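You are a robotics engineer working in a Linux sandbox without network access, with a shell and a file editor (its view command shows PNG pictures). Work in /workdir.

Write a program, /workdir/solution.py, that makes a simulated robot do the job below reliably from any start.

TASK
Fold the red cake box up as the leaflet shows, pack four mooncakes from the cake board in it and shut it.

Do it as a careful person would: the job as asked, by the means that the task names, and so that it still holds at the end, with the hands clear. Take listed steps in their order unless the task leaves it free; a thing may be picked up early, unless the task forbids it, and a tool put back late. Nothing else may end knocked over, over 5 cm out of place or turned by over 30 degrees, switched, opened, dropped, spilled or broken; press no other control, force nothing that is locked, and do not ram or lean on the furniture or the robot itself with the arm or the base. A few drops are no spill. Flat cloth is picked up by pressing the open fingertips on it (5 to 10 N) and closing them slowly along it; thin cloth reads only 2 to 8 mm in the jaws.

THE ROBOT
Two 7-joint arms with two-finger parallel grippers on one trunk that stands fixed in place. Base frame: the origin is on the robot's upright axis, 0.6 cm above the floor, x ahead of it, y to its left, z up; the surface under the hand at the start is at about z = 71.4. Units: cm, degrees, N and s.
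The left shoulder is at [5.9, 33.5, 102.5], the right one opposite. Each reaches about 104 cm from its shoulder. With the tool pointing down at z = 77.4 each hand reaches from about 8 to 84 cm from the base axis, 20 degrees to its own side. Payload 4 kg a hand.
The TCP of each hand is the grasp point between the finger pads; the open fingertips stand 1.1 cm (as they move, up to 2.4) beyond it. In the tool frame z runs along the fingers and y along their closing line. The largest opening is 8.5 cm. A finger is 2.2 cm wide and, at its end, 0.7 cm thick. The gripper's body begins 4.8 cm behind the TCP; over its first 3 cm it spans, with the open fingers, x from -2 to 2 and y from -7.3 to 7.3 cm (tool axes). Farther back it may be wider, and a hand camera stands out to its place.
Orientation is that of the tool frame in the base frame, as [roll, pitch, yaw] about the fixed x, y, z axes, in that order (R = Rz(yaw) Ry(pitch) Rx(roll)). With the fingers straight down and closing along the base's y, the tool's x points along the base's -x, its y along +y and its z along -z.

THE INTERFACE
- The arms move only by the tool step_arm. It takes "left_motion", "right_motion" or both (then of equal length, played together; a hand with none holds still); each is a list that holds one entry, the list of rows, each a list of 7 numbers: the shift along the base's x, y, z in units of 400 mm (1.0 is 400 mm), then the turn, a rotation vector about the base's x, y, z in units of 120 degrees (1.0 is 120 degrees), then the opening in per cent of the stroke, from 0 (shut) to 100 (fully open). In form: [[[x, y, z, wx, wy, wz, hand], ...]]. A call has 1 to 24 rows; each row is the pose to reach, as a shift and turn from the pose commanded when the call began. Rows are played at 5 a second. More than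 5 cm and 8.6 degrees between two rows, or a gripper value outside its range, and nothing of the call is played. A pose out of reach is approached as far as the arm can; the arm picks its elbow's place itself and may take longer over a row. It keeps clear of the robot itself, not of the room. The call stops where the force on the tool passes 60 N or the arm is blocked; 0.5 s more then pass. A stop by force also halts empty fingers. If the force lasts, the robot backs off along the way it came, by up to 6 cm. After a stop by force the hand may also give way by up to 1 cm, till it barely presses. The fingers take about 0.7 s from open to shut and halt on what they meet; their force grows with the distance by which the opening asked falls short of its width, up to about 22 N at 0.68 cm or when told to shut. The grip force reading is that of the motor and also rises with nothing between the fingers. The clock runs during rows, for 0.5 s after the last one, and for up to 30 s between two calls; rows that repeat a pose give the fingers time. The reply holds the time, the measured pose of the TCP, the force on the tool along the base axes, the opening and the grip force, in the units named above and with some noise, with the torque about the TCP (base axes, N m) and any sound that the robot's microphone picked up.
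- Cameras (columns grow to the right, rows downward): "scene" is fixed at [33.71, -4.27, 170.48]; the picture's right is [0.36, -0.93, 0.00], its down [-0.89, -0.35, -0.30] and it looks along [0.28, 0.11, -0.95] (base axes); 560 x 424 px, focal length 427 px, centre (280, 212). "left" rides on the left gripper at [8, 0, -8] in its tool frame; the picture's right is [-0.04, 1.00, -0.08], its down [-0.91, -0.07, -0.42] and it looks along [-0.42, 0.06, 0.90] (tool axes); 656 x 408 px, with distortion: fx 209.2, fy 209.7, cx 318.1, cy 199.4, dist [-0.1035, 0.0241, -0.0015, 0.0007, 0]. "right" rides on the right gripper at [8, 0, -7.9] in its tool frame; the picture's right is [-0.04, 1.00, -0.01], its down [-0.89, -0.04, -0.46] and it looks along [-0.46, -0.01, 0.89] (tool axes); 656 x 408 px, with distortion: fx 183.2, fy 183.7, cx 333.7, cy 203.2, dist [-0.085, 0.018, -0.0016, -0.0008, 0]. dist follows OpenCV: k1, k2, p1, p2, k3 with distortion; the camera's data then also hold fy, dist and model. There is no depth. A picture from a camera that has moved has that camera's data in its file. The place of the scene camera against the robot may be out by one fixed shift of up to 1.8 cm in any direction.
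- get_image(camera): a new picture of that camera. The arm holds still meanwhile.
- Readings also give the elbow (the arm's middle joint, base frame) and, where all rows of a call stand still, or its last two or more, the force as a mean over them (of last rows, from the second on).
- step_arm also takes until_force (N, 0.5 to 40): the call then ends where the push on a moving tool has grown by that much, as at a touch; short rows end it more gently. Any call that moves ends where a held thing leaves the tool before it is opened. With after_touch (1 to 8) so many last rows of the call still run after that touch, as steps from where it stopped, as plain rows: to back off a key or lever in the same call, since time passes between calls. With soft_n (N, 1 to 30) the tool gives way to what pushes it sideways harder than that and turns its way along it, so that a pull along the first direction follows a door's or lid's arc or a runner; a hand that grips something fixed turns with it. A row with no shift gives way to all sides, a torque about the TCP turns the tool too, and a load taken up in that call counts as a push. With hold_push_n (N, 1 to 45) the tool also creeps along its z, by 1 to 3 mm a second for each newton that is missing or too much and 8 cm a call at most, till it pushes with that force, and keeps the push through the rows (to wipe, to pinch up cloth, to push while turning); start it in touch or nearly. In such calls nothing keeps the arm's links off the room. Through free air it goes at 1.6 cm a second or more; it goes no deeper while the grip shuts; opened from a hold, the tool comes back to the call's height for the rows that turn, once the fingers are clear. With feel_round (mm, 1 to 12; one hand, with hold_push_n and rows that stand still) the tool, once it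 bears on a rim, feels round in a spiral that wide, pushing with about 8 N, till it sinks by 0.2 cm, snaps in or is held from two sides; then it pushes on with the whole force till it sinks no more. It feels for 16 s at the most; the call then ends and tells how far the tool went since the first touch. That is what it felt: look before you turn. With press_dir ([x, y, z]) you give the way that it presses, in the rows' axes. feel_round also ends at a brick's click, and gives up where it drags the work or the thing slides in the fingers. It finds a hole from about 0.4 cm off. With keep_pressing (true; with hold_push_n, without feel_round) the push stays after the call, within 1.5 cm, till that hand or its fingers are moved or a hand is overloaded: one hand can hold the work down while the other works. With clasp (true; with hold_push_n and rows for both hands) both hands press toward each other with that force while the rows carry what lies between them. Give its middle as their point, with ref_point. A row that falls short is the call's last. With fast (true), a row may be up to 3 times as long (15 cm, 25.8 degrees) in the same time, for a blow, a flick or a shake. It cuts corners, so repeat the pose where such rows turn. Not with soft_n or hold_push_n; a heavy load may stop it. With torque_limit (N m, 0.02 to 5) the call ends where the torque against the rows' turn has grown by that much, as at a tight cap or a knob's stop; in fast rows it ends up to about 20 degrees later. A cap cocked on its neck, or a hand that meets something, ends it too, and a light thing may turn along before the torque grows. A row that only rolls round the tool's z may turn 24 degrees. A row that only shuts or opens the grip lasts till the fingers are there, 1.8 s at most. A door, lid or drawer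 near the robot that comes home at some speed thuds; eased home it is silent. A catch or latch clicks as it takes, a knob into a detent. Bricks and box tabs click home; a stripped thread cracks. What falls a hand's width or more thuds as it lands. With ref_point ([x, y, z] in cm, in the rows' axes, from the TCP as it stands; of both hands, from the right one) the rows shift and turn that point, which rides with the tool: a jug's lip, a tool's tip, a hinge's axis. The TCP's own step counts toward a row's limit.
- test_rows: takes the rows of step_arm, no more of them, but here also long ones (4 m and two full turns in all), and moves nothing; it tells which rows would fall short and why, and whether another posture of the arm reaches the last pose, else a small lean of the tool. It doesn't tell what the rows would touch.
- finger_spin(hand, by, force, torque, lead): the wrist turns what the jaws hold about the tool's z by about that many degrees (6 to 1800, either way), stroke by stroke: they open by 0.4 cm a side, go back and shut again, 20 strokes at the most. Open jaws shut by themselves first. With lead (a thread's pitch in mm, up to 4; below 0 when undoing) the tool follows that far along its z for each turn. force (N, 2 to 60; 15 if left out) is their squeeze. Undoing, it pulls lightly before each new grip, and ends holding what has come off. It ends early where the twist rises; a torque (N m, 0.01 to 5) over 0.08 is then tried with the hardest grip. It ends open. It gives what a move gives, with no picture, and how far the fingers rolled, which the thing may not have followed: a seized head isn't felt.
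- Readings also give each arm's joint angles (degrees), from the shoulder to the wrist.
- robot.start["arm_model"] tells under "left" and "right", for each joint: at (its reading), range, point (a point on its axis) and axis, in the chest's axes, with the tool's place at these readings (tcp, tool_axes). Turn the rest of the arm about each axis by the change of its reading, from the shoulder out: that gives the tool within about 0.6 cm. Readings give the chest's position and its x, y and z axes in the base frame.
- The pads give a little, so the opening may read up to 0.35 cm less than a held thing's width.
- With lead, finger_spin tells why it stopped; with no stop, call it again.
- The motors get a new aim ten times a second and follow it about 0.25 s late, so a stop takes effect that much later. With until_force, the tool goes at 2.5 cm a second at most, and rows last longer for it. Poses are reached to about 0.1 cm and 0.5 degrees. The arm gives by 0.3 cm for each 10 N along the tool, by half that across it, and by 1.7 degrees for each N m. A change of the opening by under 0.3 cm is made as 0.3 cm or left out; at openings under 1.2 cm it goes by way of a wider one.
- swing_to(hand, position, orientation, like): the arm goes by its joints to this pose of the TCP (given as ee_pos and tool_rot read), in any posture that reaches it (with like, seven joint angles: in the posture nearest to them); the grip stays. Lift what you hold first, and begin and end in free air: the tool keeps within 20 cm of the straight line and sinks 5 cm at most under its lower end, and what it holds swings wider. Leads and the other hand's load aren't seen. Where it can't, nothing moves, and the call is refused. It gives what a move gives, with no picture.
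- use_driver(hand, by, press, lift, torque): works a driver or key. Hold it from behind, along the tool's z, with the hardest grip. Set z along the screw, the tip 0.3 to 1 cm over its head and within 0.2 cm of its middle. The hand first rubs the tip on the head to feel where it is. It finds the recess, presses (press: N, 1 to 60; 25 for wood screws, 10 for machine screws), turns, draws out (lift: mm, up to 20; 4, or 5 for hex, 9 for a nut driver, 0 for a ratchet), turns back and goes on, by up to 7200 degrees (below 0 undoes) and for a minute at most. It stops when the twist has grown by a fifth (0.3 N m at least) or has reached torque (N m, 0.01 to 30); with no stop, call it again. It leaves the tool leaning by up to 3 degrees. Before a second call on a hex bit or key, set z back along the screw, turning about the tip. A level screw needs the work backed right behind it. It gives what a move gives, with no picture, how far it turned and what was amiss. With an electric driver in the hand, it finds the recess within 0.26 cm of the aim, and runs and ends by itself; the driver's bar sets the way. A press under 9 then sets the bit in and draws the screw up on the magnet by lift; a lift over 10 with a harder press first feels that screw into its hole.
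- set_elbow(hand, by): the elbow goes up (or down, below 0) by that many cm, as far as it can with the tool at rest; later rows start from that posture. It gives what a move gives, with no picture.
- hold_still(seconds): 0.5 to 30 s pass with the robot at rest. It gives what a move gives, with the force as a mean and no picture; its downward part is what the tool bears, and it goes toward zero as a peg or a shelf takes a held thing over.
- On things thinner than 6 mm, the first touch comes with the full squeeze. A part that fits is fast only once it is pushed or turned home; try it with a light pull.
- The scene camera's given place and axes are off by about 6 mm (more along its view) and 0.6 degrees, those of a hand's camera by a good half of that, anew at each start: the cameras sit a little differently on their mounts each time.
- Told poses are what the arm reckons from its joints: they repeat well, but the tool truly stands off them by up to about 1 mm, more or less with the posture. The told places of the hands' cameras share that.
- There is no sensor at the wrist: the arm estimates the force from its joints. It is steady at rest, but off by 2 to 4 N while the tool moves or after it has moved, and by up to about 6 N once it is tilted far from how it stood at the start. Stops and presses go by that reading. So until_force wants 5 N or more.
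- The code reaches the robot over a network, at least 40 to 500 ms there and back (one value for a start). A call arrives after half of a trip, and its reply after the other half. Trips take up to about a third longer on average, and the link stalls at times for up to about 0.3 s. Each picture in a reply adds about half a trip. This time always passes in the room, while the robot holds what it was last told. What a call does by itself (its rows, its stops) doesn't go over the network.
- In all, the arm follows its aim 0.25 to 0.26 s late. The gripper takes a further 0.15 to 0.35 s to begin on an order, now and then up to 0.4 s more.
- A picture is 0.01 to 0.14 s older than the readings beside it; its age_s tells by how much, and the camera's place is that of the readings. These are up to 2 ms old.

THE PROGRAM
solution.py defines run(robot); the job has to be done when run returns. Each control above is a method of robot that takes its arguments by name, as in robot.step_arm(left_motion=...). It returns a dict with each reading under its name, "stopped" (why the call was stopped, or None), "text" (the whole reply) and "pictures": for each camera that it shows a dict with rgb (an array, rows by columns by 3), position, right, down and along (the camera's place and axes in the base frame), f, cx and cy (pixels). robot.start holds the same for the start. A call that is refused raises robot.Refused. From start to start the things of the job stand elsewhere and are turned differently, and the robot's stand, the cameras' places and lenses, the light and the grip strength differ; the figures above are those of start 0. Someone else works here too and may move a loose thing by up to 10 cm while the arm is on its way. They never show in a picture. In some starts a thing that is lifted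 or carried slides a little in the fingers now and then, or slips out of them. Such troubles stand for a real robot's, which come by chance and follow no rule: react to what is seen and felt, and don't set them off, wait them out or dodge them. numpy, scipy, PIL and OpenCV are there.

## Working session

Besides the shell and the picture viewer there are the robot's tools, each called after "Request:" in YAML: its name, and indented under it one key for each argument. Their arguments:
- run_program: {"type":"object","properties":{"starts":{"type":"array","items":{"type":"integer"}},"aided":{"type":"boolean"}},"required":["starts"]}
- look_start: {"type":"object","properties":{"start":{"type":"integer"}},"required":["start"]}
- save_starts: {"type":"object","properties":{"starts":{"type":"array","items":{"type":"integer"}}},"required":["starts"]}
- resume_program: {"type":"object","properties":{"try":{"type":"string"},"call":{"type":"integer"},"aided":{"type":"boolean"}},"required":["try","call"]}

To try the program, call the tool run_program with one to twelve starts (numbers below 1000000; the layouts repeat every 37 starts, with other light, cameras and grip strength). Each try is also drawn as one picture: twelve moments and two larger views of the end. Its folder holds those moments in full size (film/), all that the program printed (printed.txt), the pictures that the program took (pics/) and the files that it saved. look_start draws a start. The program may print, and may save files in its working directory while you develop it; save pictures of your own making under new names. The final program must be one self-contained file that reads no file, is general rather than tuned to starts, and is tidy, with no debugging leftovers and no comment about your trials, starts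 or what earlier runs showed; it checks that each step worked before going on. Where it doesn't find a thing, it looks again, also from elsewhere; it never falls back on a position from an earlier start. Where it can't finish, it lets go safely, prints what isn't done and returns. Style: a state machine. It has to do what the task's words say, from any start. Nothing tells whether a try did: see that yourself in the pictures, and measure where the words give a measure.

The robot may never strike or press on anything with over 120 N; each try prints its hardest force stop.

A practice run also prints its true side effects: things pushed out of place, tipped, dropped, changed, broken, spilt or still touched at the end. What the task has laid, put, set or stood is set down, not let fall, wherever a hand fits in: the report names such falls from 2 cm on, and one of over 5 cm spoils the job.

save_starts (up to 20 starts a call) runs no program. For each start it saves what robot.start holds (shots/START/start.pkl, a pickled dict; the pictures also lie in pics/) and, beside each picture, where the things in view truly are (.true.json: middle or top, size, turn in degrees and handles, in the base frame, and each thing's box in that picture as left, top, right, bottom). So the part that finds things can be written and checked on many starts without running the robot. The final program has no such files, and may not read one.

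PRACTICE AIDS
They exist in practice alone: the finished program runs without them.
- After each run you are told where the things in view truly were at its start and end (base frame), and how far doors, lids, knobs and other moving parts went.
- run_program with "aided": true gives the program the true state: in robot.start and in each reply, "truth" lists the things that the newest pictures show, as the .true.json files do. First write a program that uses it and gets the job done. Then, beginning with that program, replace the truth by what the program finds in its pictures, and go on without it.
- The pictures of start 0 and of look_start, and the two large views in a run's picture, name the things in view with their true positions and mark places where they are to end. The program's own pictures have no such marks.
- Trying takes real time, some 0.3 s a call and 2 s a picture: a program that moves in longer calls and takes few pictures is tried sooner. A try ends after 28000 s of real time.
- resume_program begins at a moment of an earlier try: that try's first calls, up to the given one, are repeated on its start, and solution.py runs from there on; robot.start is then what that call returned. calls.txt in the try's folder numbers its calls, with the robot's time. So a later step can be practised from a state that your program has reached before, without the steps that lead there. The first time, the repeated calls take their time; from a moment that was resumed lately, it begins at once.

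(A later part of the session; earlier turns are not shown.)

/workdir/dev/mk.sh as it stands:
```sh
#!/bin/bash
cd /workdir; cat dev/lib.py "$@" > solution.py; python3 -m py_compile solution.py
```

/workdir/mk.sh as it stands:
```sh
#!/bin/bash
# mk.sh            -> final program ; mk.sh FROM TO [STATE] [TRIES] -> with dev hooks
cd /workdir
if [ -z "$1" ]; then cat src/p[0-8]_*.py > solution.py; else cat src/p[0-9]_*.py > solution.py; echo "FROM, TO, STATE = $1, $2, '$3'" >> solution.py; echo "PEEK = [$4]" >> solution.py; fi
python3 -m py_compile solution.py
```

```bash
cd /workdir && for d in runs/098_*; do echo "## $d"; awk '/^=== 3/{k=1} k' $d/printed.txt | grep -v '^ *$' | sed 's/ el .*//; s/  */ /g; s/\[ /[/g; s/ \]/]/g; s/gap 0.0 //' | cut -c1-150 | awk 'NR>4' | head -36 | sed ':a;N;$!ba;s/\n >/ >/g' | awk 'NR>5{sub(/# q \[[^]]*\]/,"")}1'; done
```

```text
## runs/098_start152
 .[30] r [-0. 0. 1.] give [-0.01 0.02 -0.] 35.3 F [2 -1 1] # q [34 56 -9 79 -25 44 11] > [-0.1 0.1 -0.3] 
 .[32] r [-0.1 0.3 0.4] give [-0.07 0.26 1.86] 35.6 F [2 -11 30] # q [33 57 -10 79 -26 44 12] > [-0.1 0.1 -0.3] 
 [34] look l [43.1 14.6 -48.4] err [0.16 -0.12] 0.6 ag [0.96] 
 .[35] l [-14. 0.5 1.] give [0.02 -0.07 0.02] 35.2 F [-1 -2 1] # q [11 33 -4 135 10 12 16] > [-0.1 0.1 -0.3] 
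 .[37] l [-13.9 0.5 -0.] give [0.06 -0.04 0.24] 35.2 F [0 -2 10] # q [12 35 -3 135 10 10 16] > [-0.1 0.1 -0.3] 
 .[39] l [-13.4 0.5 0.] give [-0.05 -0.01 0.16] 34.9 F [-4 -1 8] 
 .[39] r [-0.1 0.3 0.4] give [-0.07 0.28 1.86] 35.3 F [2 -10 30]  > [-0.1 0.1 -0.3] 
 .[41] l [-12.6 0.4 0.] give [-1.07 -0.1 0.46] 33.7 F [-21 -1 18] 
 .[41] r [-0.4 0.6 0.3] give [0.32 0.61 1.84] 35.7 F [5 -5 27]  > [0.4 0.1 0.5] 
 .[43] l [-12.1 0.4 0.] give [-1.08 -0.16 -0.04] 34.3 F [-16 1 6]  > [1. 0.2 1.] 
 .[45] l [-12.1 0.4 0.3] give [-1.04 -0.17 -0.23] 34.1 F [-14 0 0]  > [1. 0.2 1.1] LS=4
 .[47] l [-12.1 0.3 0.5] give [-1.03 -0.17 -0.22] 34.4 F [-13 0 -2]  > [1. 0.2 1.] LS=6
 .[49] l [-12. 0.4 0.5] give [-1.03 -0.17 -0.22] 34.1 F [-13 0 -2]  > [1. 0.2 0.8] 
 .[51] l [-10.8 0.7 0.5] give [0.03 -0.03 -0.03] 35.3 F [-1 -1 1]  > [1.2 0.2 0.8] LS=0
 .[53] l [-9.8 0.7 3.1] give [0.03 -0.03 -0.] 35.4 F [-1 -1 -2]  > [1.2 0.2 1.] 
 .[55] l [-14.1 0.7 3.2] give [0.02 0. -0.04] 35.3 F [1 -2 0] 
 .[55] r [-0.6 0.7 0.4] give [-0.53 0.63 1.84] 35.5 F [-2 -2 27]  > [1.2 0.2 1.] 
 .[57] l [-14.2 0.6 0.3] give [0.1 -0.04 -0.02] 35.7 F [1 -3 1]  > [1.2 0.2 1.] 
 .[60] l [-5.3 -0.1 1.] give [0.05 -0.07 0.01] 35.6 F [-1 -2 2]  > [1.2 0.2 0.8] 
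 .[63] l [-15.7 -0. 9.1] give [0.04 -0.04 0.09] 35.5 F [2 0 -1]  > [1.2 0.2 0.8] 
## runs/098_start153
 .[30] r [0.1 -0. 1.1] give [0.08 -0.03 0.07] 26.3 F [1 0 0] # q [40 61 -8 68 24 28 62] > [-0. 0. -0.1] 
 .[32] r [0.3 0.1 0.3] give [0.23 0.12 1.83] 26.2 F [-5 -6 20] # q [40 61 -7 69 24 26 61] > [0.1 0.2 0.1] 
 [34] look l [62.3 16.8 2.5] err [0.18 0.02] 0.1 ag [0.93] 
 .[35] l [14. 0.6 1.2] give [0.01 0.08 0.19] 31.0 F [-2 1 0] # q [5 76 -34 32 34 76 164] > [-0. 0. -0.1] 
 .[37] l [13.9 0.5 0.8] give [-0.05 -0.06 -0.25] 31.5 F [-1 1 0] # q [5 77 -34 29 33 77 164] > [-0. 0. -0.1] 
 .[39] l [14. 0.5 0.] give [0.04 -0.09 0.24] 31.3 F [-2 1 7]  > [-0. 0. -0.1] 
 .[41] l [13.6 0.5 0.] give [0.23 -0.04 0.16] 31.2 F [3 -1 5] 
 .[41] r [0.1 0. 0.3] give [0.3 0.2 2.57] 25.9 F [-9 -8 31]  > [0. 0.1 -0.2] 
 .[43] l [13.1 0.6 0.1] give [1.5 0.13 0.58] 39.6 F [25 -3 1] 
 .[43] r [0.2 0.2 0.3] give [-0.28 0.35 2.59] 25.8 F [-17 -9 33]  > [0. 0.3 0.1] 
 .[45] l [13. 0.7 0.6] give [1.48 0.17 0.6] 39.7 F [26 -1 -1]  > [0. 0.3 0.3] RS=7
 .[47] l [13. 0.7 0.6] give [1.48 0.19 0.62] 39.9 F [26 -1 -1]  > [0. 0.3 0.5] 
 .[49] l [13. 0.7 0.6] give [1.47 0.21 0.64] 40.2 F [26 -1 -1]  > [0. 0.3 0.5] 
 .[51] l [13. 0.7 0.6] give [1.46 0.22 0.66] 39.6 F [26 0 -1]  > [-0. 0.3 0.5] 
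 .[53] l [13. 1. 0.2] give [1.58 0.29 0.56] 39.8 F [26 -4 1]  > [-0.1 0.4 0.8] RS=3
 .[55] l [11.4 1.2 3.1] give [1. 0.45 0.8] 39.6 F [14 3 7]  > [-0.2 0.5 1.] RS=49
 .[57] l [14.1 0.6 3.] give [0.05 -0.08 -0.19] 31.6 F [-1 1 -1] 
 .[57] r [0.2 0.5 0.3] give [0.39 0.64 1.82] 26.0 F [1 2 16]  > [-0.2 0.5 1.] RS=23
 .[59] l [14.3 0.6 0.1] give [0.03 -0.08 -0.24] 31.6 F [-1 0 2]  > [-0.2 0.5 1.] 
 .[62] l [5.9 -0.1 2.1] give [0.51 -0.06 1.] 39.9 F [6 -1 13]  > [-0.2 0.5 1.] RBE=-15 RFE=-15 RS=142
## runs/098_start158
 .[30] r [-0. -0. 1.] give [-0.03 -0.02 -0.03] 33.1 F [1 0 -1] # q [24 54 -24 95 24 13 102] > [-0.1 0.1 -0.4] 
 .[32] r [-0.4 0.1 0.3] give [-0.33 0.07 1.82] 32.6 F [8 0 25] # q [25 55 -24 95 25 11 102] > [-0.1 0.1 -0.4] 
 [34] look l [49.7 12. -119.3] err [0.01 0.07] 0.4 ag [0.96] 
 .[35] l [-14. -0.6 1.1] give [-0.03 -0.09 0.05] 32.9 F [0 0 1] # q [-2 50 -19 93 22 41 100] > [-0.1 0. -0.4] 
 .[37] l [-14. -0.6 0.] give [-0.02 -0.02 0.27] 32.9 F [0 -4 4] # q [-2 51 -18 93 22 40 100] > [-0.1 0. -0.4] 
 .[39] l [-13.4 -0.6 -0.] give [-0.04 -0.01 0.12] 32.7 F [-1 0 5] 
 .[39] r [-0.4 0.1 0.3] give [-0.37 0.08 2.18] 32.7 F [10 0 32]  > [-0.1 0.1 -0.2] 
 .[41] l [-13.1 -0.5 0.] give [-1.59 0.03 0.44] 30.7 F [-21 -2 10] 
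 .[41] r [-1.1 0.2 0.4] give [-0.37 0.18 2.2] 32.9 F [12 0 32]  > [-0.1 0.1 -0.2] 
 .[43] l [-13.1 -0.5 0.1] give [-1.59 0.08 0.02] 30.9 F [-21 1 1]  > [-0.1 0.1 -0.2] 
 .[45] l [-13.1 -0.5 0.6] give [-1.53 0.04 0.03] 31.1 F [-21 2 0]  > [-0.1 0.1 -0.2] LS=7
 .[47] l [-13.1 -0.5 0.6] give [-1.53 0.04 0.05] 30.9 F [-20 2 0]  > [-0.1 0. -0.4] 
 .[49] l [-13.1 -0.5 0.6] give [-1.53 0.04 0.06] 31.0 F [-20 2 0]  > [-0.1 0. -0.4] 
 .[51] l [-13.1 -0.6 0.3] give [-1.67 0.11 0.1] 30.9 F [-21 1 -1]  > [-0.1 0. -0.4] LS=5
 .[53] l [-10.4 -0.7 2.8] give [-0.02 0.02 -0.07] 32.8 F [-1 1 -1]  > [0.4 0.1 0.6] LS=0
 .[55] l [-14.2 -0.6 3.1] give [-0.05 0.06 -0.08] 32.7 F [0 0 0] 
 .[55] r [-1.2 0.2 0.4] give [-1.13 0.15 1.82] 32.4 F [-6 4 19]  > [0.4 0.1 0.7] 
 .[57] l [-14.3 -0.6 0.3] give [0.03 0.08 -0.03] 32.7 F [1 0 1]  > [0.4 0.1 0.7] 
 .[60] l [-5.3 -0. 1.] give [0.01 0. -0.07] 32.9 F [-1 0 0]  > [0.5 0.1 0.6] 
 .[63] l [-15.8 0. 9.] give [-0.04 0.05 0.03] 33.0 F [0 -1 0]  > [0.5 0.1 0.6] 
```

```bash
cd /workdir && ./mk.sh && diff solution.py v/final_097.py && echo same && wc -l solution.py src/*.py && grep -n "def \|^class " src/p5_job.py
```

```text
same
  1648 solution.py
   171 src/p0_base.py
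   193 src/p1_vision.py
   103 src/p1_x_cakes.py
   118 src/p2_table.py
   211 src/p3_arms.py
   443 src/p5_job.py
   164 src/p6_lid.py
   194 src/p7_pack.py
    51 src/p8_run.py
   114 src/p9_dev.py
  3410 total
10:def behind_panel(radius, angle):
15:def out_of_the_way(hand, away):
21:class Workplace:
24:    def __init__(self, robot):
37:    def view(self, hand):
42:    def look(self, *hands, folds=None):
48:        def fitted(box):
62:    def inspect(self, expected=()):
72:    def park(self, hand, *goals):
78:    def untangle(self):
83:    def stand_by(self, *hands):
90:    def outward(self, hand):
93:    def approach(self, hand, target):
105:    def correct_bias(self):
109:    def watch(self, hand):
114:    def hold(self, hand, spot, rotation, press, side=0):
116:        def above(height):
126:    def hold_floor(self, hand, spot, away):
129:    def lift_off(self, hand):
135:    def let_go(self):
147:    def draw_back(self, hand):
159:    def slide_box(self, *needs):
171:    def drag(self, goal):
176:        def over(pose, height, gap=0):
193:class Survey(Workplace):
198:    def find_box(self):
209:    def feel_table(self):
221:    def calibrate(self, hand, azimuths):
239:    def map_table(self):
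248:class Tray(Workplace):
254:    def prise_up(self, hand, hinge, outward, width, rotation):
264:        def hindrance(way):
270:        def at(u, z, twist=8, roll=0, lean=0):
276:        def corner():
294:    def fold_first_side(self):
298:        def difficulty(option):
309:    def fold_second_side(self):
313:    def fold_side(self, side, hand, away):
320:        def at(u, z, lean=0):
323:        def arc(angle):
336:    def fold_ear(self, hand, end):
342:        def at(u, v, z):
348:        def arc(angle, z=2.7):
362:    def hold_for_front(self):
365:    def fold_front(self):
371:        def at(u, z, lean=0):
375:        def curl(angle):
379:        def push(angle):
396:    def roll_inner_wall(self):
404:        def astride(y, z, lean, squeeze=0):
413:        def pinch(*places):
417:        def on_rim(z, y=-7.7, x=-4.7):
```

```bash
cd /workdir && cat src/p5_job.py
```

```text
# ----------------------------------------------------------------------------------- the job

TABLE_GUESS = 71.4
TRIES = 5
AGAIN, DONE = 'again', 'done'
LOCKED = {'front': 90, 'rim': 87, 'inner': 93, 'left side': 91, 'right side': 91,
          'left front ear': 90, 'right front ear': 90}


def behind_panel(radius, angle):
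    """The point on the outer face of a panel, folded up by angle, at radius from its hinge."""
    return (0, CARD / 2) + radius * polar(angle) - CARD / 2 * polar(angle + 90)


def out_of_the_way(hand, away):
    """The rotation of a hand that holds the box down and leans away from the work."""
    camera_side = max(np.cross(Z, away), np.cross(away, Z), key=lambda v: v @ heading(180 - 65 * SIGN[hand]))
    return leaning(upright(camera_side), away, 25)


class Workplace:
    """What all the states share: the arms, the cameras, the box as last seen, and common moves."""

    def __init__(self, robot):
        self.robot = robot
        self.arms = Arms(robot)
        self.mounts = {hand: np.zeros(6) for hand in OTHER}
        self.red_levels = dict.fromkeys(OTHER, 0.55)
        self.box = None
        self.table = None
        self.bias = np.zeros(3)  # by how much the one camera that watches the box misplaces it
        self.in_work = {}        # the creases being folded, with the angles that they may have
        self.loose = set()       # the creases that were folded and that nothing holds

    # -- looking

    def view(self, hand):
        view = View(self.robot.get_image(camera=hand)['pictures'][hand], self.mounts[hand])
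        view.set_red_level(self.red_levels[hand])
        return view

    def look(self, *hands, folds=None):
        """Find the box anew. folds names creases that were just worked, with angles to try."""
        views = [self.view(hand) for hand in hands]
        folds = folds or {}
        doubts = {**POSE_DOUBT, **dict.fromkeys(sorted(self.loose), 3), **dict.fromkeys(folds, 6)}

        def fitted(box):
            box = refine(views, search_folds(views, box, folds), doubts)[0]
            return np.mean([view.agreement(box) for view in views]), box

        quality, box = fitted(self.box)
        for good_enough, *search in ((0.85, 13, 32, 1), (0.6, 30, 180, 2)):
            if quality < good_enough:
                quality, box = max((quality, box), fitted(search_pose(views[0], self.box, *search)), key=first)
        if folds:
            quality, box = fitted(self.box.moved_to(box.pose))
        require(quality > 0.5, 'the box does not look as it should')
        self.box = self.box.changed({name: box[name] for name in (*POSE_DOUBT, *folds)})
        return self.box

    def inspect(self, expected=()):
        """Look at the box and the creases in work from both sides, with the hands off it."""
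        self.box = self.box.changed(expected)
        self.stand_by(LEFT, RIGHT)
        self.look(LEFT, RIGHT, folds=self.in_work)
        self.loose |= set(self.in_work)
        return self.box

    # -- moving

    def park(self, hand, *goals):
        """Take a hand away from the box and its goals; the right elbow has little room to that side."""
        y = min(pose[1] for pose in (self.box.pose, *goals))
        x, y, azimuth = (50, np.clip(y - 28, -26, -18), 180) if hand == RIGHT else (46, np.clip(y + 30, 34, 54), 200)
        self.arms.travel(hand, Pose(vec(x, y, TABLE_GUESS + 26), upright(heading(azimuth))))

    def untangle(self):
        """Bring each arm in front of its shoulder, with its elbow out."""
        for hand in sorted(OTHER, key=lambda h: -SIGN[h] * self.arms.aim[h].tip[1]):
            self.arms.swing(hand, Pose(vec(50, -SIGN[hand] * 21, TABLE_GUESS + 32), upright(-X)))

    def stand_by(self, *hands):
        """Bring hands to their waiting places, from which they see each wall at different slants."""
        for hand in hands:
            ahead = 9 * self.box.ex[0] ** 2 if hand == RIGHT else 0
            spot = self.box.origin + (ahead - 1, -SIGN[hand] * 20, 17)
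            self.arms.travel(hand, self.arms.reaching(hand, spot, upright(-X)))

    def outward(self, hand):
        return SIGN[hand] * self.box.ex

    def approach(self, hand, target):
        """Bring a hand to the pose target() by the box, while the other hand watches the box."""
        for _ in range(TRIES):
            self.stand_by(OTHER[hand])
            self.arms.travel(hand, target())
            before = self.box.pose
            shift = self.look(OTHER[hand]).pose - before
            if np.all(abs(shift) < (1.1, 1.1, 3)):
                self.bias = shift * 2 / 3
                return self.correct_bias()
        raise Setback('the box does not stay in its place')

    def correct_bias(self):
        self.box = self.box.moved_to(self.box.pose - self.bias)
        return self.box

    def watch(self, hand):
        """Have the hand that watched an approach look once more."""
        self.look(hand)
        return self.correct_bias()

    def hold(self, hand, spot, rotation, press, side=0):
        """Pin the box to the table: press the fingertips on a spot, aiming press cm under it."""
        def above(height):
            return self.arms.reaching(hand, self.box.point(*spot) + height * Z, self.box.axes @ slant, side)

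        slant = self.box.axes.T @ rotation
        self.approach(hand, lambda: above(12 - spot[2]))
        self.arms.travel(hand, above(11 - spot[2]), above(0.7), step=1.5)
        self.arms.move(hand, above(-press), step=0.6)
        require(self.arms.give(hand)[2] > press - 0.5, 'the box is not under the fingers')
        return self.watch(OTHER[hand])

    def hold_floor(self, hand, spot, away):
        return self.hold(hand, (*spot, CARD), out_of_the_way(hand, away), 1.8)

    def lift_off(self, hand):
        aim = self.arms.aim[hand]
        self.arms.move(hand, aim.shifted(2.4 * Z), step=0.8)
        clear = self.arms.reaching(hand, vec(*aim.tip[:2], self.box['z'] + 12), aim.rotation)
        self.arms.move(hand, clear._replace(gap=aim.gap), step=2)

    def let_go(self):
        """Draw both hands back along their fingers; the one that pins the box goes last."""
        for hand in sorted(OTHER, key=lambda h: self.arms.give(h)[2]):
            for _ in range(2):
                try:
                    self.draw_back(hand)
                    break
                except OutOfReach:
                    self.arms.raise_elbow(hand)
                except Setback as trouble:
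                    print(f'The {hand} hand could not draw back all the way: {trouble}')

    def draw_back(self, hand):
        """Open and withdraw a hand; it opens wide where folded card may spring back against it."""
        arms = self.arms
        if arms.opening(hand) > 0.1:
            arms.grip(hand, np.clip(arms.opening(hand) + 0.8, 8 if self.in_work else 3, STROKE), dwell=6)
        pose = arms.measured(hand).shifted(0.5 * Z)
        back = pose.tip - 8 * pose.rotation[:, 2]
        clear = [arms.reaching(hand, point, pose.rotation)._replace(gap=pose.gap)
                 for point in (back, vec(*back[:2], max(back[2], TABLE_GUESS + 17)))]
        if pose.tip[2] < TABLE_GUESS + 24:
            arms.move(hand, pose, *clear, step=1)

    def slide_box(self, *needs):
        """Slide the box with the left hand to where the coming work can best be done."""
        arms = self.arms
        for _ in range(TRIES):
            goal = self.table.best_pose(needs, arms.shoulders)
            now, best = self.table.awkwardness([self.box.pose, goal], needs[0], arms.shoulders)
            if now < best + 2:
                return
            self.park(RIGHT, goal)
            self.drag(goal)
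        raise Setback('the box does not follow the hand')

    def drag(self, goal):
        """Pinch a side wall and lead the box by it along a free route."""
        arms = self.arms
        x = -SIDE_X if self.box['left side'] > 60 else SIDE_X

        def over(pose, height, gap=0):
            box = self.box.moved_to(pose)
            return Pose(box.point(x, 0, height), upright(-box.ey), gap)

        self.stand_by(LEFT)
        start = self.look(LEFT).pose
        arms.travel(LEFT, over(start, 10, 3.5), over(start, 1.6, 3.5), step=2)
        arms.move(LEFT, over(start, 1.6), dwell=4)
        require(0.05 < arms.opening(LEFT) < 0.6, 'the wall is not between the fingers')
        route = self.table.route(start, goal)
        arms.move(LEFT, *(over(pose, 1.8) for pose in (start, *route)), step=1.2, dwell=1)
        arms.move(LEFT, over(goal, 1.6), over(goal, 1.6, 3.5), dwell=3)
        self.lift_off(LEFT)
        self.box = self.box.moved_to(goal)
        self.inspect()


class Survey(Workplace):
    """The states that find the blank and the table and measure how the cameras sit."""

    LOOKOUTS = ((48, 16), (56, 28), (54, 2))

    def find_box(self):
        self.untangle()
        for x, y in self.LOOKOUTS:
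            self.arms.travel(LEFT, Pose(vec(x, y, TABLE_GUESS + 30), upright(-X)))
            view = self.view(LEFT)
            box = find_blank(view, TABLE_GUESS)
            if view.agreement(box) > 0.8:
                self.box, self.red_levels[LEFT] = box, view.red_level
                return
        raise Setback('the flat box is nowhere in sight')

    def feel_table(self):
        """Take the table's height from a touch on the box's floor."""
        arms = self.arms
        spot = Pose(self.box.point(0, 0, CARD), upright(-X))
        arms.travel(LEFT, spot.shifted(10 * Z), spot.shifted(3 * Z))
        touched = arms.move(LEFT, spot.shifted(-2.5 * Z), step=0.25, until_force=8)
        tip = arms.measured(LEFT).tip
        arms.travel(LEFT, spot.shifted(20 * Z))
        require(touched, 'the table is not where it seemed')
        self.box = self.box.changed({'z': tip[2] - CARD})
        require(np.linalg.norm(self.look(LEFT).origin - tip) < 6, 'the box has been moved')

    def calibrate(self, hand, azimuths):
        """Fit the camera's mount to pictures of the flat blank, taken with the hand turned about."""
        views = []
        for azimuth, (y, height) in zip(azimuths, ((0, 14), (7, 27), (12, 17))):
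            spot = self.box.point(0, y, height)
            self.arms.travel(hand, self.arms.reaching(hand, spot, upright(heading(azimuth))))
            views.append(self.view(hand))
        self.red_levels[hand] = np.median([learn_red_level(view, self.box) for view in views])
        for view in views:
            view.set_red_level(self.red_levels[hand])
        box, mount = refine(views, self.box, POSE_DOUBT, np.zeros(6))
        if min(view.agreement(box) for view in views) < 0.8:
            self.stand_by(hand)
            self.look(hand)
            raise Setback('the box has been moved')
        self.box, self.mounts[hand] = box, mount
        return views

    def map_table(self):
        self.park(RIGHT)
        views = self.calibrate(LEFT, (180, 340, 260))
        self.park(LEFT)
        views += [self.view(LEFT), *self.calibrate(RIGHT, (20, 100, 180))]
        self.table = TableMap(views, self.box)
        self.stand_by(RIGHT)


class Tray(Workplace):
    """The states that fold the tray: the leaflet's pictures 2 to 5.

    A crease springs back to about two thirds of its fold, so each is folded well past its end.
    """

    def prise_up(self, hand, hinge, outward, width, rotation):
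        """Raise a panel that lies flat, by pressing the side of the shut fingers on its cut edge.

        Friction lifts the edge only a little. So one fingertip lifts it that far, the hand rolls
        till the other one reaches below the edge, and that one takes it the rest of the way.
        """
        arms, holder = self.arms, OTHER[hand]
        pinned = arms.aim[holder]
        firm = pinned.shifted(-np.interp(arms.load(holder), [18, 30], [1, 0]) * Z)

        def hindrance(way):
            return arms.strain(hand, hinge + 6 * outward, leaning(rotation, way, 22)) - way @ pinned.rotation[:, 2]

        along = min(np.cross(Z, outward), np.cross(outward, Z), key=hindrance)
        to_corner = -(FINGER_HALF * outward + FINGER_THICKNESS * along) @ rotation

        def at(u, z, twist=8, roll=0, lean=0):
            point = hinge + u * outward + z * Z
            twisted = turn(np.cross(along, outward), twist) @ rotation
            slant = arms.in_reach(hand, point, leaning(leaning(twisted, along, roll), outward, lean))
            return Pose(point - slant @ to_corner, slant)

        def corner():
            pose = arms.measured(hand)
            return pose.tip + pose.rotation @ to_corner - hinge

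        arms.travel(hand, at(width + 0.8, 9), at(width + 0.8, 1), step=3)
        arms.move(hand, at(width + 0.8, -0.25), step=0.5)
        hinge = hinge + corner()[2] * Z
        arms.move_both({hand: at(width + 0.2, -0.15), holder: firm}, 3)
        arms.move_both({hand: at(width - 1.7, -0.45), holder: firm.shifted(0.7 * outward)}, 6)
        u, z = corner() @ outward - 1.65, -0.45
        for _ in range(4):
            z += 0.5 - corner()[2]
            arms.move(hand, at(u, z), step=0.2)
        arms.move(hand, *(at(u, z, roll=roll) for roll in (5, 10, 15, 19)), at(u, z, 2, 19), at(u, z, -4, 19))
        arms.move(hand, at(u - 0.2, z + 0.7, -4, 19, 10), at(u - 0.9, z + 2.8, -4, 19, 10), step=0.3, dwell=4)
        arms.move_both({hand: at(width + 1, 3.2, 0), holder: pinned}, 5)
        arms.move(hand, at(width + 1.2, 0.3, 0), step=1)

    def fold_first_side(self):
        """Fold the side that is the easier to get at as the blank lies."""
        box, table, shoulders = self.box, self.table, self.arms.shoulders

        def difficulty(option):
            side, away = option
            worker, holder = box.origin + 14 * self.outward(side), box.origin + 14 * away
            stretch = [np.linalg.norm((p - shoulders[h])[:2]) - REACH for h, p in ((LEFT, worker), (RIGHT, holder))]
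            wanting = [*stretch, 1 - table.depth(worker[:2]), 4 - table.room(worker[None, :2])[0]]
            return (np.maximum(wanting, 0) ** 2).sum() + (holder - worker)[1] / 2 + 12 * away @ self.outward(side)

        side, away = min(((side, turn(Z, swing) @ -self.outward(side))
                          for side in OTHER for swing in range(-40, 41, 10)), key=difficulty)
        self.fold_side(side, LEFT, away)

    def fold_second_side(self):
        side = min(OTHER, key=lambda s: self.box[s + ' side'])
        self.fold_side(side, side, -self.outward(side))

    def fold_side(self, side, hand, away):
        arms, name = self.arms, side + ' side'
        self.in_work = {name: range(0, 91, 10), side + ' front ear': (-25, 0), side + ' back ear': (-25, 0)}
        box = self.hold_floor(OTHER[hand], (0, 0), away)
        outward = self.outward(side)
        hinge = box.origin + SIDE_X * outward

        def at(u, z, lean=0):
            return arms.reaching(hand, hinge + u * outward + z * Z, leaning(upright(-outward), outward, lean), 1)

        def arc(angle):
            return at(*behind_panel(3.6, angle), np.interp(angle, [50, 95], [0, 20]))

        if box[name] < 25:
            self.prise_up(hand, hinge, outward, 4.35, upright(-outward))
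        else:
            arms.travel(hand, at(5.6, 9), at(5.6, 0.4), step=2)
        arms.move(hand, at(4, 0.3), *map(arc, np.linspace(15, 162, 24)), step=0.7)
        arms.wait(4)
        arms.move(hand, *map(arc, (125, 100, 80, 65)), at(7, 9), step=1.5)
        self.lift_off(OTHER[hand])
        require(self.inspect({name: 90})[name] > 72, f'the {name} is not up')

    def fold_ear(self, hand, end):
        arms, name, wall = self.arms, f'{hand} {end} ear', hand + ' side'
        sign = 1 if end == 'back' else -1
        self.in_work = {name: range(-30, 91, 15), wall: range(60, 91, 10)}
        box = self.hold_floor(OTHER[hand], (0, -4 * sign), -self.outward(hand))

        def at(u, v, z):
            """The finger's middle, 1.5 cm up from its tip, u outside the wall and v beyond its end."""
            point = box.point(SIGN[hand] * (SIDE_X + u), sign * (EAR_Y + v), z)
            rotation = arms.in_reach(hand, point, upright(-box.ey), box.ex)
            return Pose(point + 1.5 * rotation[:, 2], rotation)

        def arc(angle, z=2.7):
            return at(*(3.9 * polar(90 + angle) + 1.3 * polar(angle)), z)

        arms.travel(hand, arc(-60, 8.5))
        arms.travel(hand, arc(-60), step=1.5)
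        arms.move(hand, *map(arc, range(-48, 161, 8)))
        arms.wait(3)
        arms.move(hand, *map(arc, (135, 110, 90, 70, 60)), arc(60, 8.5), at(3.8, -4, 8.5))
        arms.move(hand, at(3.8, -4, 4), at(1.15, -4, 4), step=1, dwell=3)
        arms.move(hand, at(3.8, -4, 4), at(6, -4, 10), step=1.5)
        self.lift_off(OTHER[hand])
        box = self.inspect({name: 90, wall: 90})
        require(box[name] > 55 and box[wall] > 75, f'the {name} is not folded in')

    def hold_for_front(self):
        return self.hold_floor(LEFT, (-1.2, 1.6), unit(self.box.ey - self.box.ex))

    def fold_front(self):
        """Curl the front's three creases, then push the front wall upright."""
        arms = self.arms
        self.in_work = {'front': range(0, 71, 10), 'inner': range(0, 61, 15)}
        box = self.hold_for_front()

        def at(u, z, lean=0):
            rotation = leaning(upright(-box.ey), -box.ey, lean)
            return arms.reaching(RIGHT, box.point(0, -END_Y - u, z), rotation, -1, box.ey)

        def curl(angle):
            point = (0, 0.1) + WALL * polar(angle) + 0.7 * polar(2 * angle) + 2.7 * polar(3 * angle + 12)
            return at(*point, min(20, angle * 1.5))

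        def push(angle):
            return at(*(3.4 * polar(angle)), np.interp(angle, [15, 30, 55, 85], [20, 30, 25, 0]))

        arms.travel(RIGHT, at(10, 12).shifted(14 * box.ex))
        if box['front'] + box['inner'] < 15:
            self.prise_up(RIGHT, box.point(0, -12.9, 0), -box.ey, 4.2, upright(-box.ey))
        else:
            arms.travel(RIGHT, at(10, 10), at(10, 0.4), step=2)
        arms.move(RIGHT, at(8.5, 0.3), *map(curl, range(0, 41, 2)), step=0.7)
        arms.wait(2)
        arms.move(RIGHT, curl(30), curl(20), at(9, 3, 10), at(8, 0.6, 10), step=1)
        arms.move(RIGHT, at(6, 0.7, 15), at(4.7, 0.8, 18), *map(push, range(18, 99, 8)), step=0.7)
        arms.wait(3)
        arms.move(RIGHT, at(4, 3), at(6, 5), at(6, 12), at(6, 14).shifted(14 * box.ex))
        self.lift_off(LEFT)
        require(self.inspect({'front': 45, 'rim': 3, 'inner': 45})['front'] > 33, 'the front wall is not up')

    def roll_inner_wall(self):
        """Draw the inner wall over the ears, pinch it upright and press on it till its tabs click."""
        arms = self.arms
        if self.box['front'] < 33:
            self.fold_front()
        self.in_work = {'front': range(20, 91, 10), 'rim': (3, 30, 87), 'inner': (45, 70, 93)}
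        box = self.hold_for_front()

        def astride(y, z, lean, squeeze=0):
            """The inner fingertip at y, z and the outer finger against the front wall or its top."""
            point = box.point(2.3, y, z + 0.3)
            slant = leaning(leaning(upright(-box.ex), box.ex, 22), box.ey, lean)
            rotation = arms.in_reach(RIGHT, point, slant, box.ex)
            _, inward, up = rotation[:, 1] @ box.axes
            span = 4.4 if z > 5 else (y + 8.3) / inward if up > 0 else (y + 8.3) * inward + (z - 4.5) * up
            return Pose(point - rotation[:, 1] * span / 2, rotation, span - squeeze)

        def pinch(*places):
            for place in places:
                arms.move(RIGHT, astride(*place), step=0.3, dwell=2)

        def on_rim(z, y=-7.7, x=-4.7):
            return arms.reaching(LEFT, box.point(x, y, z), leaning(upright(box.ey), -box.ex, 42), axis=Z)

        arms.travel(RIGHT, astride(-14.5, 14, -10).shifted(12 * box.ex), astride(-14.5, 11, -20))
        ceiling = np.interp(box['rim'] + box['inner'], [55, 85], [7.1, 5.4])
        over_the_top = ((-14.5, 6, -20), (-11, 6.6, -20), (-8.5, 7.1, -25), (-7, 7.1, -30),
                        (-6.1, 6.6, -30), (-5.6, 6, -30), (-5.2, 5.4, -30))
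        arms.move(RIGHT, *(astride(y, min(z, ceiling), lean) for y, z, lean in over_the_top), step=1)
        pinch((-5, 4.8, -25), (-5.2, 3.9, -20), (-5.7, 3, -10), (-6.3, 2.4, 0), (-6.5, 2.3, 18), (-6.6, 2.2, 36, 0.3),
              (-7, 2, 36, 0.7), (-7.1, 1.9, 18, 0.3), (-7.35, 1.5, 0))
        if arms.opening(RIGHT) > 1.5 or box['front'] > 80:
            # The tabs have run aground short of their slots: take the wall lower down and lift it.
            pinch((-5.3, 2.5, 0), (-5.3, 1, 0), (-6, 1, 0), (-6.6, 1.3, 0), (-7.35, 1.7, 0), (-7.35, 1.9, 0, 0.9))
        require(0.6 < arms.opening(RIGHT) < 1.7, 'the inner wall jams')
        self.lift_off(LEFT)
        arms.travel(LEFT, on_rim(11, x=-7), on_rim(6), step=2)
        for _ in range(3):
            arms.move(LEFT, on_rim(arms.measured(LEFT).tip[2] - box['z'] - 1.7, -7.2), step=0.4, dwell=3)
        arms.move(RIGHT, astride(-7.35, 1.8, 0, -2), dwell=4)
        arms.move(RIGHT, *(arms.aim[RIGHT].shifted(x * box.ex + z * Z) for x, z in ((3, 7), (12, 12))), step=3)
        self.lift_off(LEFT)
        box = self.inspect(LOCKED)
        require(arms.clicks and box['front'] > 80, 'the inner wall has not locked')
        self.box = box.changed(LOCKED)
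        self.loose -= set(LOCKED)
```

```bash
cd /workdir && cat src/p0_base.py src/p3_arms.py src/p8_run.py
```

```text
"""Fold the red cake box as its leaflet shows, pack four mooncakes in it and shut it.

The job is a state machine (class Job). Each state looks, acts and looks again; it names the
next state only when the pictures show that its step has worked. The box is followed by fitting
a hinged model of its panels to its red outline in the hand cameras' pictures.

Units are cm, degrees and N. The box frame has its origin on the table under the middle of the
box's floor, with x to the right, y toward the lid and z up.
"""
import collections
import itertools
import re
from functools import partial
from operator import itemgetter

import cv2
import numpy as np
from scipy import ndimage, optimize, sparse
from scipy.sparse import csgraph
from scipy.spatial.transform import Rotation

X, Y, Z = np.eye(3)
LEFT, RIGHT = 'left', 'right'
OTHER = {LEFT: RIGHT, RIGHT: LEFT}
SIGN = {LEFT: -1, RIGHT: 1}
first = itemgetter(0)


class Setback(Exception):
    """A step did not work; it may be tried again."""


def require(condition, complaint):
    if not condition:
        raise Setback(complaint)


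# ---------------------------------------------------------------------------------- geometry

def vec(*values):
    return np.array(values, float)


def unit(v):
    return v / np.linalg.norm(v, axis=-1, keepdims=True)


def polar(angle):
    return vec(np.cos(np.radians(angle)), np.sin(np.radians(angle)))


def turn(axis, angle):
    return Rotation.from_rotvec(unit(axis) * np.radians(angle)).as_matrix()


def wrap(angle):
    return (angle + 180) % 360 - 180


def placed(points, poses):
    """Points (n, 2) of the box frame on the table (m, n, 2), for poses (m, 3) of x, y, yaw."""
    poses = np.atleast_2d(poses)
    cos, sin = polar(poses[:, 2])[:, :, None]
    x, y = np.asarray(points, float).T[:2]
    return np.stack([poses[:, :1] + cos * x - sin * y, poses[:, 1:2] + sin * x + cos * y], -1)


def lattice(*axes):
    return np.stack(np.meshgrid(*axes, indexing='ij'), -1).astype(float)


def along_outline(corners, spacing):
    """Evenly spaced points on a polygon's edges, with the direction of the edge at each."""
    corners = np.asarray(corners, float)
    points, directions = [], []
    for a, b in zip(corners, np.roll(corners, -1, 0)):
        count = max(1, round(np.linalg.norm(b - a) / spacing))
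        points += [a + (b - a) * (i + 0.5) / count for i in range(count)]
        directions += [unit(b - a)] * count
    return np.array(points), np.array(directions)


# ----------------------------------------------------------------------------- the box model

CARD = 0.3
WALL = 4.3
SIDE_X, END_Y, EAR_Y, WING_X = 7.65, 8.15, 7.83, 7.22
LID = 15.3


def cut_pattern():
    """The panels as they lie flat: name -> (parent, point on hinge, hinge axis, corners)."""
    def both_sides(*half):
        return [*half, *[(-x, y) for x, y in reversed(half)]]

    lid_y = END_Y + WALL
    flap_y = lid_y + LID
    panels = {
        'floor': (None, (0, 0), X, both_sides((SIDE_X, -END_Y), (SIDE_X, END_Y))),
        'front': ('floor', (0, -END_Y), -X, both_sides((7.75, -12.47), (7.75, -END_Y))),
        'rim': ('front', (0, -12.47), -X, both_sides((7.75, -13.16), (7.75, -12.47))),
        'inner': ('rim', (0, -13.16), -X, both_sides(
            (2.4, -17.1), (2.6, -17.4), (5.9, -17.4), (6.1, -17.1), (7.1, -17.1), (7.4, -13.16))),
        'back': ('floor', (0, END_Y), X, both_sides((7.75, END_Y), (7.75, lid_y))),
        'lid': ('back', (0, lid_y), X, both_sides((7.3, lid_y), (7.3, flap_y))),
        'flap': ('lid', (0, flap_y), X, both_sides((6.7, flap_y), (5.6, 31.2))),
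    }
    for side, s in SIGN.items():
        def part(parent, hinge, axis, *corners):
            return parent, (s * hinge[0], hinge[1]), axis, [(s * x, y) for x, y in corners]

        wall = side + ' side'
        panels[wall] = part('floor', (SIDE_X, 0), -s * Y,
                            (SIDE_X, -EAR_Y), (12, -EAR_Y), (12, EAR_Y), (SIDE_X, EAR_Y))
        panels[side + ' front ear'] = part(wall, (0, -EAR_Y), -X, (8, -EAR_Y), (11.8, -EAR_Y),
                                           (11.8, -12.2), (10.9, -13.25), (8, -13.25))
        panels[side + ' back ear'] = part(wall, (0, EAR_Y), X, (8, EAR_Y), (11.8, EAR_Y),
                                          (11.8, 11.7), (10.9, 12.75), (8, 12.75))
        panels[side + ' wing'] = part('lid', (WING_X, 0), -s * Y, (WING_X, 13.1), (9.4, 14.6),
                                      (10.65, 17), (10.65, 25.7), (WING_X, 27.1))
    return panels


PANELS = cut_pattern()
RIMS = {name: along_outline(panel[3], 0.8) for name, panel in PANELS.items()}


class Box:
    """Where the box stands (x, y, z of the table, yaw) and how far each crease is folded."""

    def __init__(self, **state):
        self.state = {**dict.fromkeys(PANELS, 0.0), **state}
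        self.pose = vec(self['x'], self['y'], self['yaw'])
        self.origin = vec(self['x'], self['y'], self['z'])
        self.axes = turn(Z, self['yaw'])
        self.ex, self.ey = self.axes.T[:2]

    def __getitem__(self, key):
        return self.state[key]

    def changed(self, changes):
        return Box(**{**self.state, **dict(changes)})

    def moved_to(self, pose):
        return self.changed(zip(('x', 'y', 'yaw'), pose))

    def point(self, x, y, z):
        return self.origin + self.axes @ (x, y, z)

    def panel_frames(self):
        """For each panel the rotation and shift that take it from the flat pattern to its place."""
        frames = {None: (self.axes, self.point(0, 0, CARD / 2))}
        folds = Rotation.from_rotvec([p[2] * np.radians(self[n]) for n, p in PANELS.items()])
        for (name, (parent, hinge, _, _)), fold in zip(PANELS.items(), folds.as_matrix()):
            rotation, shift = frames[parent]
            pivot = vec(*hinge, 0)
            frames[name] = rotation @ fold, shift + rotation @ (pivot - fold @ pivot)
        return frames

    def rims(self, eye):
        """Points round that face of each panel which the eye sees, and the edges' directions."""
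        frames = self.panel_frames()
        points, directions = [], []
        for name, (flat, along) in RIMS.items():
            rotation, shift = frames[name]
            normal = rotation[:, 2] * np.sign(rotation[:, 2] @ (eye - shift))
            points.append(flat @ rotation.T[:2] + shift + normal * CARD / 2)
            directions.append(along @ rotation.T[:2])
        return points, directions


# ---------------------------------------------------------------------------------- the arms

NEAR, REACH = 26, 70.5  # how near to the shoulder and how far from it the wrist may come
HAND_LENGTH = 31.0      # from the wrist to the TCP
FINGER_HALF = 1.1       # half the width of a finger
FINGER_THICKNESS = 0.7
STROKE = 8.5


class Pose(collections.namedtuple('Pose', 'tip rotation gap', defaults=[0.0])):
    """A hand's pose, told by the point between its fingertips, and its opening."""

    @staticmethod
    def finger_length(gap):
        """How far the fingertips stand beyond the TCP; the fingers swing on links."""
        return np.sqrt(5.749 ** 2 - (gap / 2 - 0.55) ** 2) - 3.27

    @classmethod
    def by_corner(cls, point, rotation, side, gap=0.0):
        """The pose that has the fingertips' edge on the tool's +x or -x side at point."""
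        return cls(point - side * FINGER_HALF * rotation[:, 0], rotation, gap)

    @property
    def tcp(self):
        return self.tip - self.rotation[:, 2] * self.finger_length(self.gap)

    def shifted(self, by):
        return self._replace(tip=self.tip + by)

    def opened(self, gap):
        """The same TCP with another opening."""
        return Pose(self.tcp + self.rotation[:, 2] * self.finger_length(gap), self.rotation, gap)


def upright(camera_side):
    """The tool pointing down, with its camera to that side."""
    return np.column_stack([camera_side, np.cross(-Z, camera_side), -Z])


def leaning(rotation, toward, angle):
    return turn(np.cross(Z, toward), angle) @ rotation


def heading(angle):
    return vec(*polar(angle), 0)


def attitude(rotation):
    """A hand's rotation as its lean about x and y from pointing down, and its camera's azimuth."""
    axis = np.cross(-Z, rotation[:, 2]) + 1e-9 * X
    lean = np.degrees(np.arccos(np.clip(-rotation[2, 2], -1, 1)))
    camera_side = turn(axis, -lean) @ rotation[:, 0]
    return vec(*unit(axis)[:2] * lean, np.degrees(np.arctan2(camera_side[1], camera_side[0])))


def from_attitude(lean_x, lean_y, azimuth):
    return Rotation.from_rotvec((lean_x, lean_y, 0), degrees=True).as_matrix() @ upright(heading(azimuth))


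class Slipped(Setback):
    """What was carried has left the fingers."""


class OutOfReach(Setback):
    """An arm fell short of a pose."""


class Arms:
    """Moves the hands through poses and keeps track of what each was last told."""

    MIDDLE_AZIMUTH = {LEFT: 315, RIGHT: 45}     # with the last joint in the middle of its range
    ELBOW_OUT = [-15, 30, -45, 85, 20, 75, 145]

    def __init__(self, robot):
        self.robot = robot
        self.reply = start = robot.start
        self.clicks = 0
        self.aim = {h: Pose(None, None, min(start[h + '_finger_gap'], STROKE)) for h in OTHER}
        self.aim = {h: self.measured(h) for h in OTHER}
        self.shoulders = {h: start['chest position'] + start['arm_model'][h]['point'][1] @ vec(*start['chest axes'])
                          for h in OTHER}

    def measured(self, hand):
        rotation = Rotation.from_euler('xyz', self.reply[hand + '_tool_rot'], degrees=True).as_matrix()
        gap = self.aim[hand].gap
        return Pose(self.reply[hand + '_ee_pos'] + rotation[:, 2] * Pose.finger_length(gap), rotation, gap)

    def give(self, hand):
        """How far the hand is pushed off its aim; it gives about 1 cm for 20 N."""
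        return self.measured(hand).tcp - self.aim[hand].tcp

    def load(self, hand):
        """The force with which the hand bears down."""
        return self.reply[hand + '_contact_force'][2]

    def opening(self, hand):
        return self.reply[hand + '_finger_gap']

    def squeeze(self, hand):
        return self.reply[hand + '_grip_force']

    def strain(self, hand, point, rotation):
        """By how much the wrist would be too far from the shoulder, or too near to it."""
        wrist = point - rotation[:, 2] * (HAND_LENGTH + Pose.finger_length(0))
        distance = np.linalg.norm(wrist - self.shoulders[hand])
        return max(distance - REACH, NEAR - distance, 0)

    def in_reach(self, hand, point, rotation, axis=None):
        """The rotation, turned about axis by no more than the arm needs to reach the point."""
        if axis is None:
            axis = np.cross(Z, point - self.shoulders[hand])
        angles = np.radians(sorted(range(-45, 46), key=abs))
        options = Rotation.from_rotvec(np.outer(angles, unit(axis))).as_matrix() @ rotation
        return min(options, key=lambda r: self.strain(hand, point, r))

    def reaching(self, hand, point, rotation, side=0, axis=None):
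        """A pose within reach that has the fingertips' middle, or an edge of them, at point."""
        return Pose.by_corner(point, self.in_reach(hand, point, rotation, axis), side)

    def rows(self, hand, poses, step=4.0, least=1):
        """Poses from the hand's aim through the given ones, at most step apart."""
        rows, last = [], self.aim[hand]
        for pose in poses:
            start = last.opened(pose.gap)
            twist = Rotation.from_matrix(pose.rotation @ start.rotation.T).as_rotvec()
            way = max(np.linalg.norm(pose.tip - start.tip) / step, np.degrees(np.linalg.norm(twist)) / 8)
            count = max(least, int(np.ceil(way - 1e-6)))
            rows += [Pose(start.tip + (pose.tip - start.tip) * t,
                          Rotation.from_rotvec(twist * t).as_matrix() @ start.rotation, pose.gap)
                     for t in np.arange(1, count + 1) / count]
            last = pose
        return rows

    def encode(self, hand, pose):
        aim = self.aim[hand]
        twist = Rotation.from_matrix(pose.rotation @ aim.rotation.T).as_rotvec(degrees=True)
        return np.r_[(pose.tcp - aim.tcp) / 40, twist / 120, np.clip(pose.gap / STROKE, 0, 1) * 100].tolist()

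    def play(self, paths, carrying=False, **options):
        """Play rows for one hand or both. With until_force, tell whether it ended at a touch."""
        while any(paths.values()):
            count = min(24, max(map(len, paths.values())))
            batch = {h: (rows + rows[-1:] * count)[:count] for h, rows in paths.items() if rows}
            self.reply = self.robot.step_arm(
                **{h + '_motion': [[self.encode(h, row) for row in rows]] for h, rows in batch.items()}, **options)
            self.clicks += self.reply['text'].count('click')
            self.aim.update({h: rows[-1] for h, rows in batch.items()})
            stop = self.reply['stopped']
            if not stop and 'out of reach' not in self.reply['text']:
                paths = {h: rows[count:] for h, rows in paths.items()}
                continue
            row = re.search(r'row (\d+)', stop or '')
            played = int(np.clip(int(row.group(1)), 1, count)) if row else count
            self.aim.update({h: rows[played - 1] for h, rows in batch.items()})
            rest = {h: [self.aim[h], *paths.get(h, [])[played:]] for h in OTHER}
            self.aim.update({h: self.measured(h) for h in (OTHER if stop else batch)})
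            if stop and 'left the tool' in stop:
                if carrying:
                    raise Slipped('it slipped out of the fingers')
                paths = {h: self.rows(h, poses) for h, poses in rest.items()}
            elif stop and 'until_force' in options:
                return True
            else:
                raise Setback(stop) if stop else OutOfReach('a pose is out of reach')
        return False

    def move(self, hand, *poses, step=4.0, dwell=0, **options):
        return self.play({hand: self.rows(hand, poses + poses[-1:] * dwell, step)}, **options)

    def move_both(self, poses, count):
        """Move both hands, each to its pose, in the same rows."""
        self.play({hand: self.rows(hand, [pose], least=count) for hand, pose in poses.items()})

    def travel(self, hand, goal, *poses, step=4.0):
        """Move through free air, turning the wrist the way round that it can go."""
        start, middle = self.aim[hand], self.MIDDLE_AZIMUTH[hand]
        before, after = attitude(start.rotation), attitude(goal.rotation)
        by_joint = middle + SIGN[hand] * self.reply[hand + '_joint angles'][-1]
        before[2], after[2] = by_joint + wrap(before[2] - by_joint), middle + wrap(after[2] - middle)
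        count = 1 + int(np.linalg.norm(after - before) / 30)
        way = [Pose(start.tip + (goal.tip - start.tip) * t, from_attitude(*before + (after - before) * t), goal.gap)
               for t in np.arange(1, count) / count]
        poses = goal, *poses
        try:
            self.move(hand, *way, *poses, step=step)
        except OutOfReach:
            self.raise_elbow(hand)
            self.move(hand, *poses, step=step)
        if np.linalg.norm(self.give(hand)) > 0.18:
            self.aim[hand] = self.measured(hand)
            self.move(hand, poses[-1], step=step)
        require(np.linalg.norm(self.give(hand)) <= 0.35, f'something is in the way of the {hand} hand')

    def swing(self, hand, pose):
        """Go to a pose by the joints, so that the arm ends with its elbow out."""
        self.grip(hand, pose.gap)
        self.reply = self.robot.swing_to(
            hand=hand, position=pose.tcp.tolist(), like=self.ELBOW_OUT,
            orientation=Rotation.from_matrix(pose.rotation).as_euler('xyz', degrees=True).tolist())
        self.aim[hand] = self.measured(hand)

    def raise_elbow(self, hand):
        self.reply = self.robot.set_elbow(hand=hand, by=25)

    def grip(self, hand, gap, dwell=3):
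        self.move(hand, self.aim[hand].opened(gap), dwell=dwell)

    def wait(self, seconds):
        self.reply = self.robot.hold_still(seconds=seconds)


class Job(Survey, Tray, Lid, Packing):
    """The state machine. A state that meets a setback lets go, looks again and has another try."""

    def states(self):
        return {
            'find the box': self.find_box,
            'feel the table': self.feel_table,
            'map the table': self.map_table,
            'fold one side up': self.fold_first_side,
            'turn the box to the hands': partial(self.slide_box, FOR_WALLS, FOR_FRONT, FOR_LID),
            'fold the other side up': self.fold_second_side,
            'fold the right front ear in': partial(self.fold_ear, RIGHT, 'front'),
            'fold the right back ear in': partial(self.fold_ear, RIGHT, 'back'),
            'fold the left front ear in': partial(self.fold_ear, LEFT, 'front'),
            'fold the left back ear in': partial(self.fold_ear, LEFT, 'back'),
            'make room for the front': partial(self.slide_box, FOR_FRONT, FOR_LID),
            'fold the front wall up': self.fold_front,
            'roll the inner wall in': self.roll_inner_wall,
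            'make room for the lid': partial(self.slide_box, FOR_LID, FOR_PACKING),
            'raise the lid': self.raise_lid,
            'fold the left wing in': partial(self.fold_wing, LEFT),
            'fold the right wing in': partial(self.fold_wing, RIGHT),
            'fold the flap': self.fold_flap,
            'bring the box to the cakes': partial(self.slide_box, FOR_PACKING),
            'pack the cakes': self.pack_cakes,
            'shut the lid': self.shut_lid,
        }

    def run(self):
        actions = self.states()
        order = [*actions, DONE]
        state, setbacks = order[0], 0
        while state != DONE:
            try:
                if self.in_work:
                    self.inspect()
                if actions[state]() != AGAIN:
                    state = order[order.index(state) + 1]
                setbacks, self.in_work = 0, {}
            except (Setback, self.robot.Refused) as trouble:
                print(f'Setback at "{state}": {trouble}')
                self.let_go()
                setbacks += 1
                if setbacks == TRIES:
                    print('Not done:', '; '.join(order[order.index(state):-1]))
                    return
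        print('The box is folded, packed and shut.')


def run(robot):
    Job(robot).run()
```

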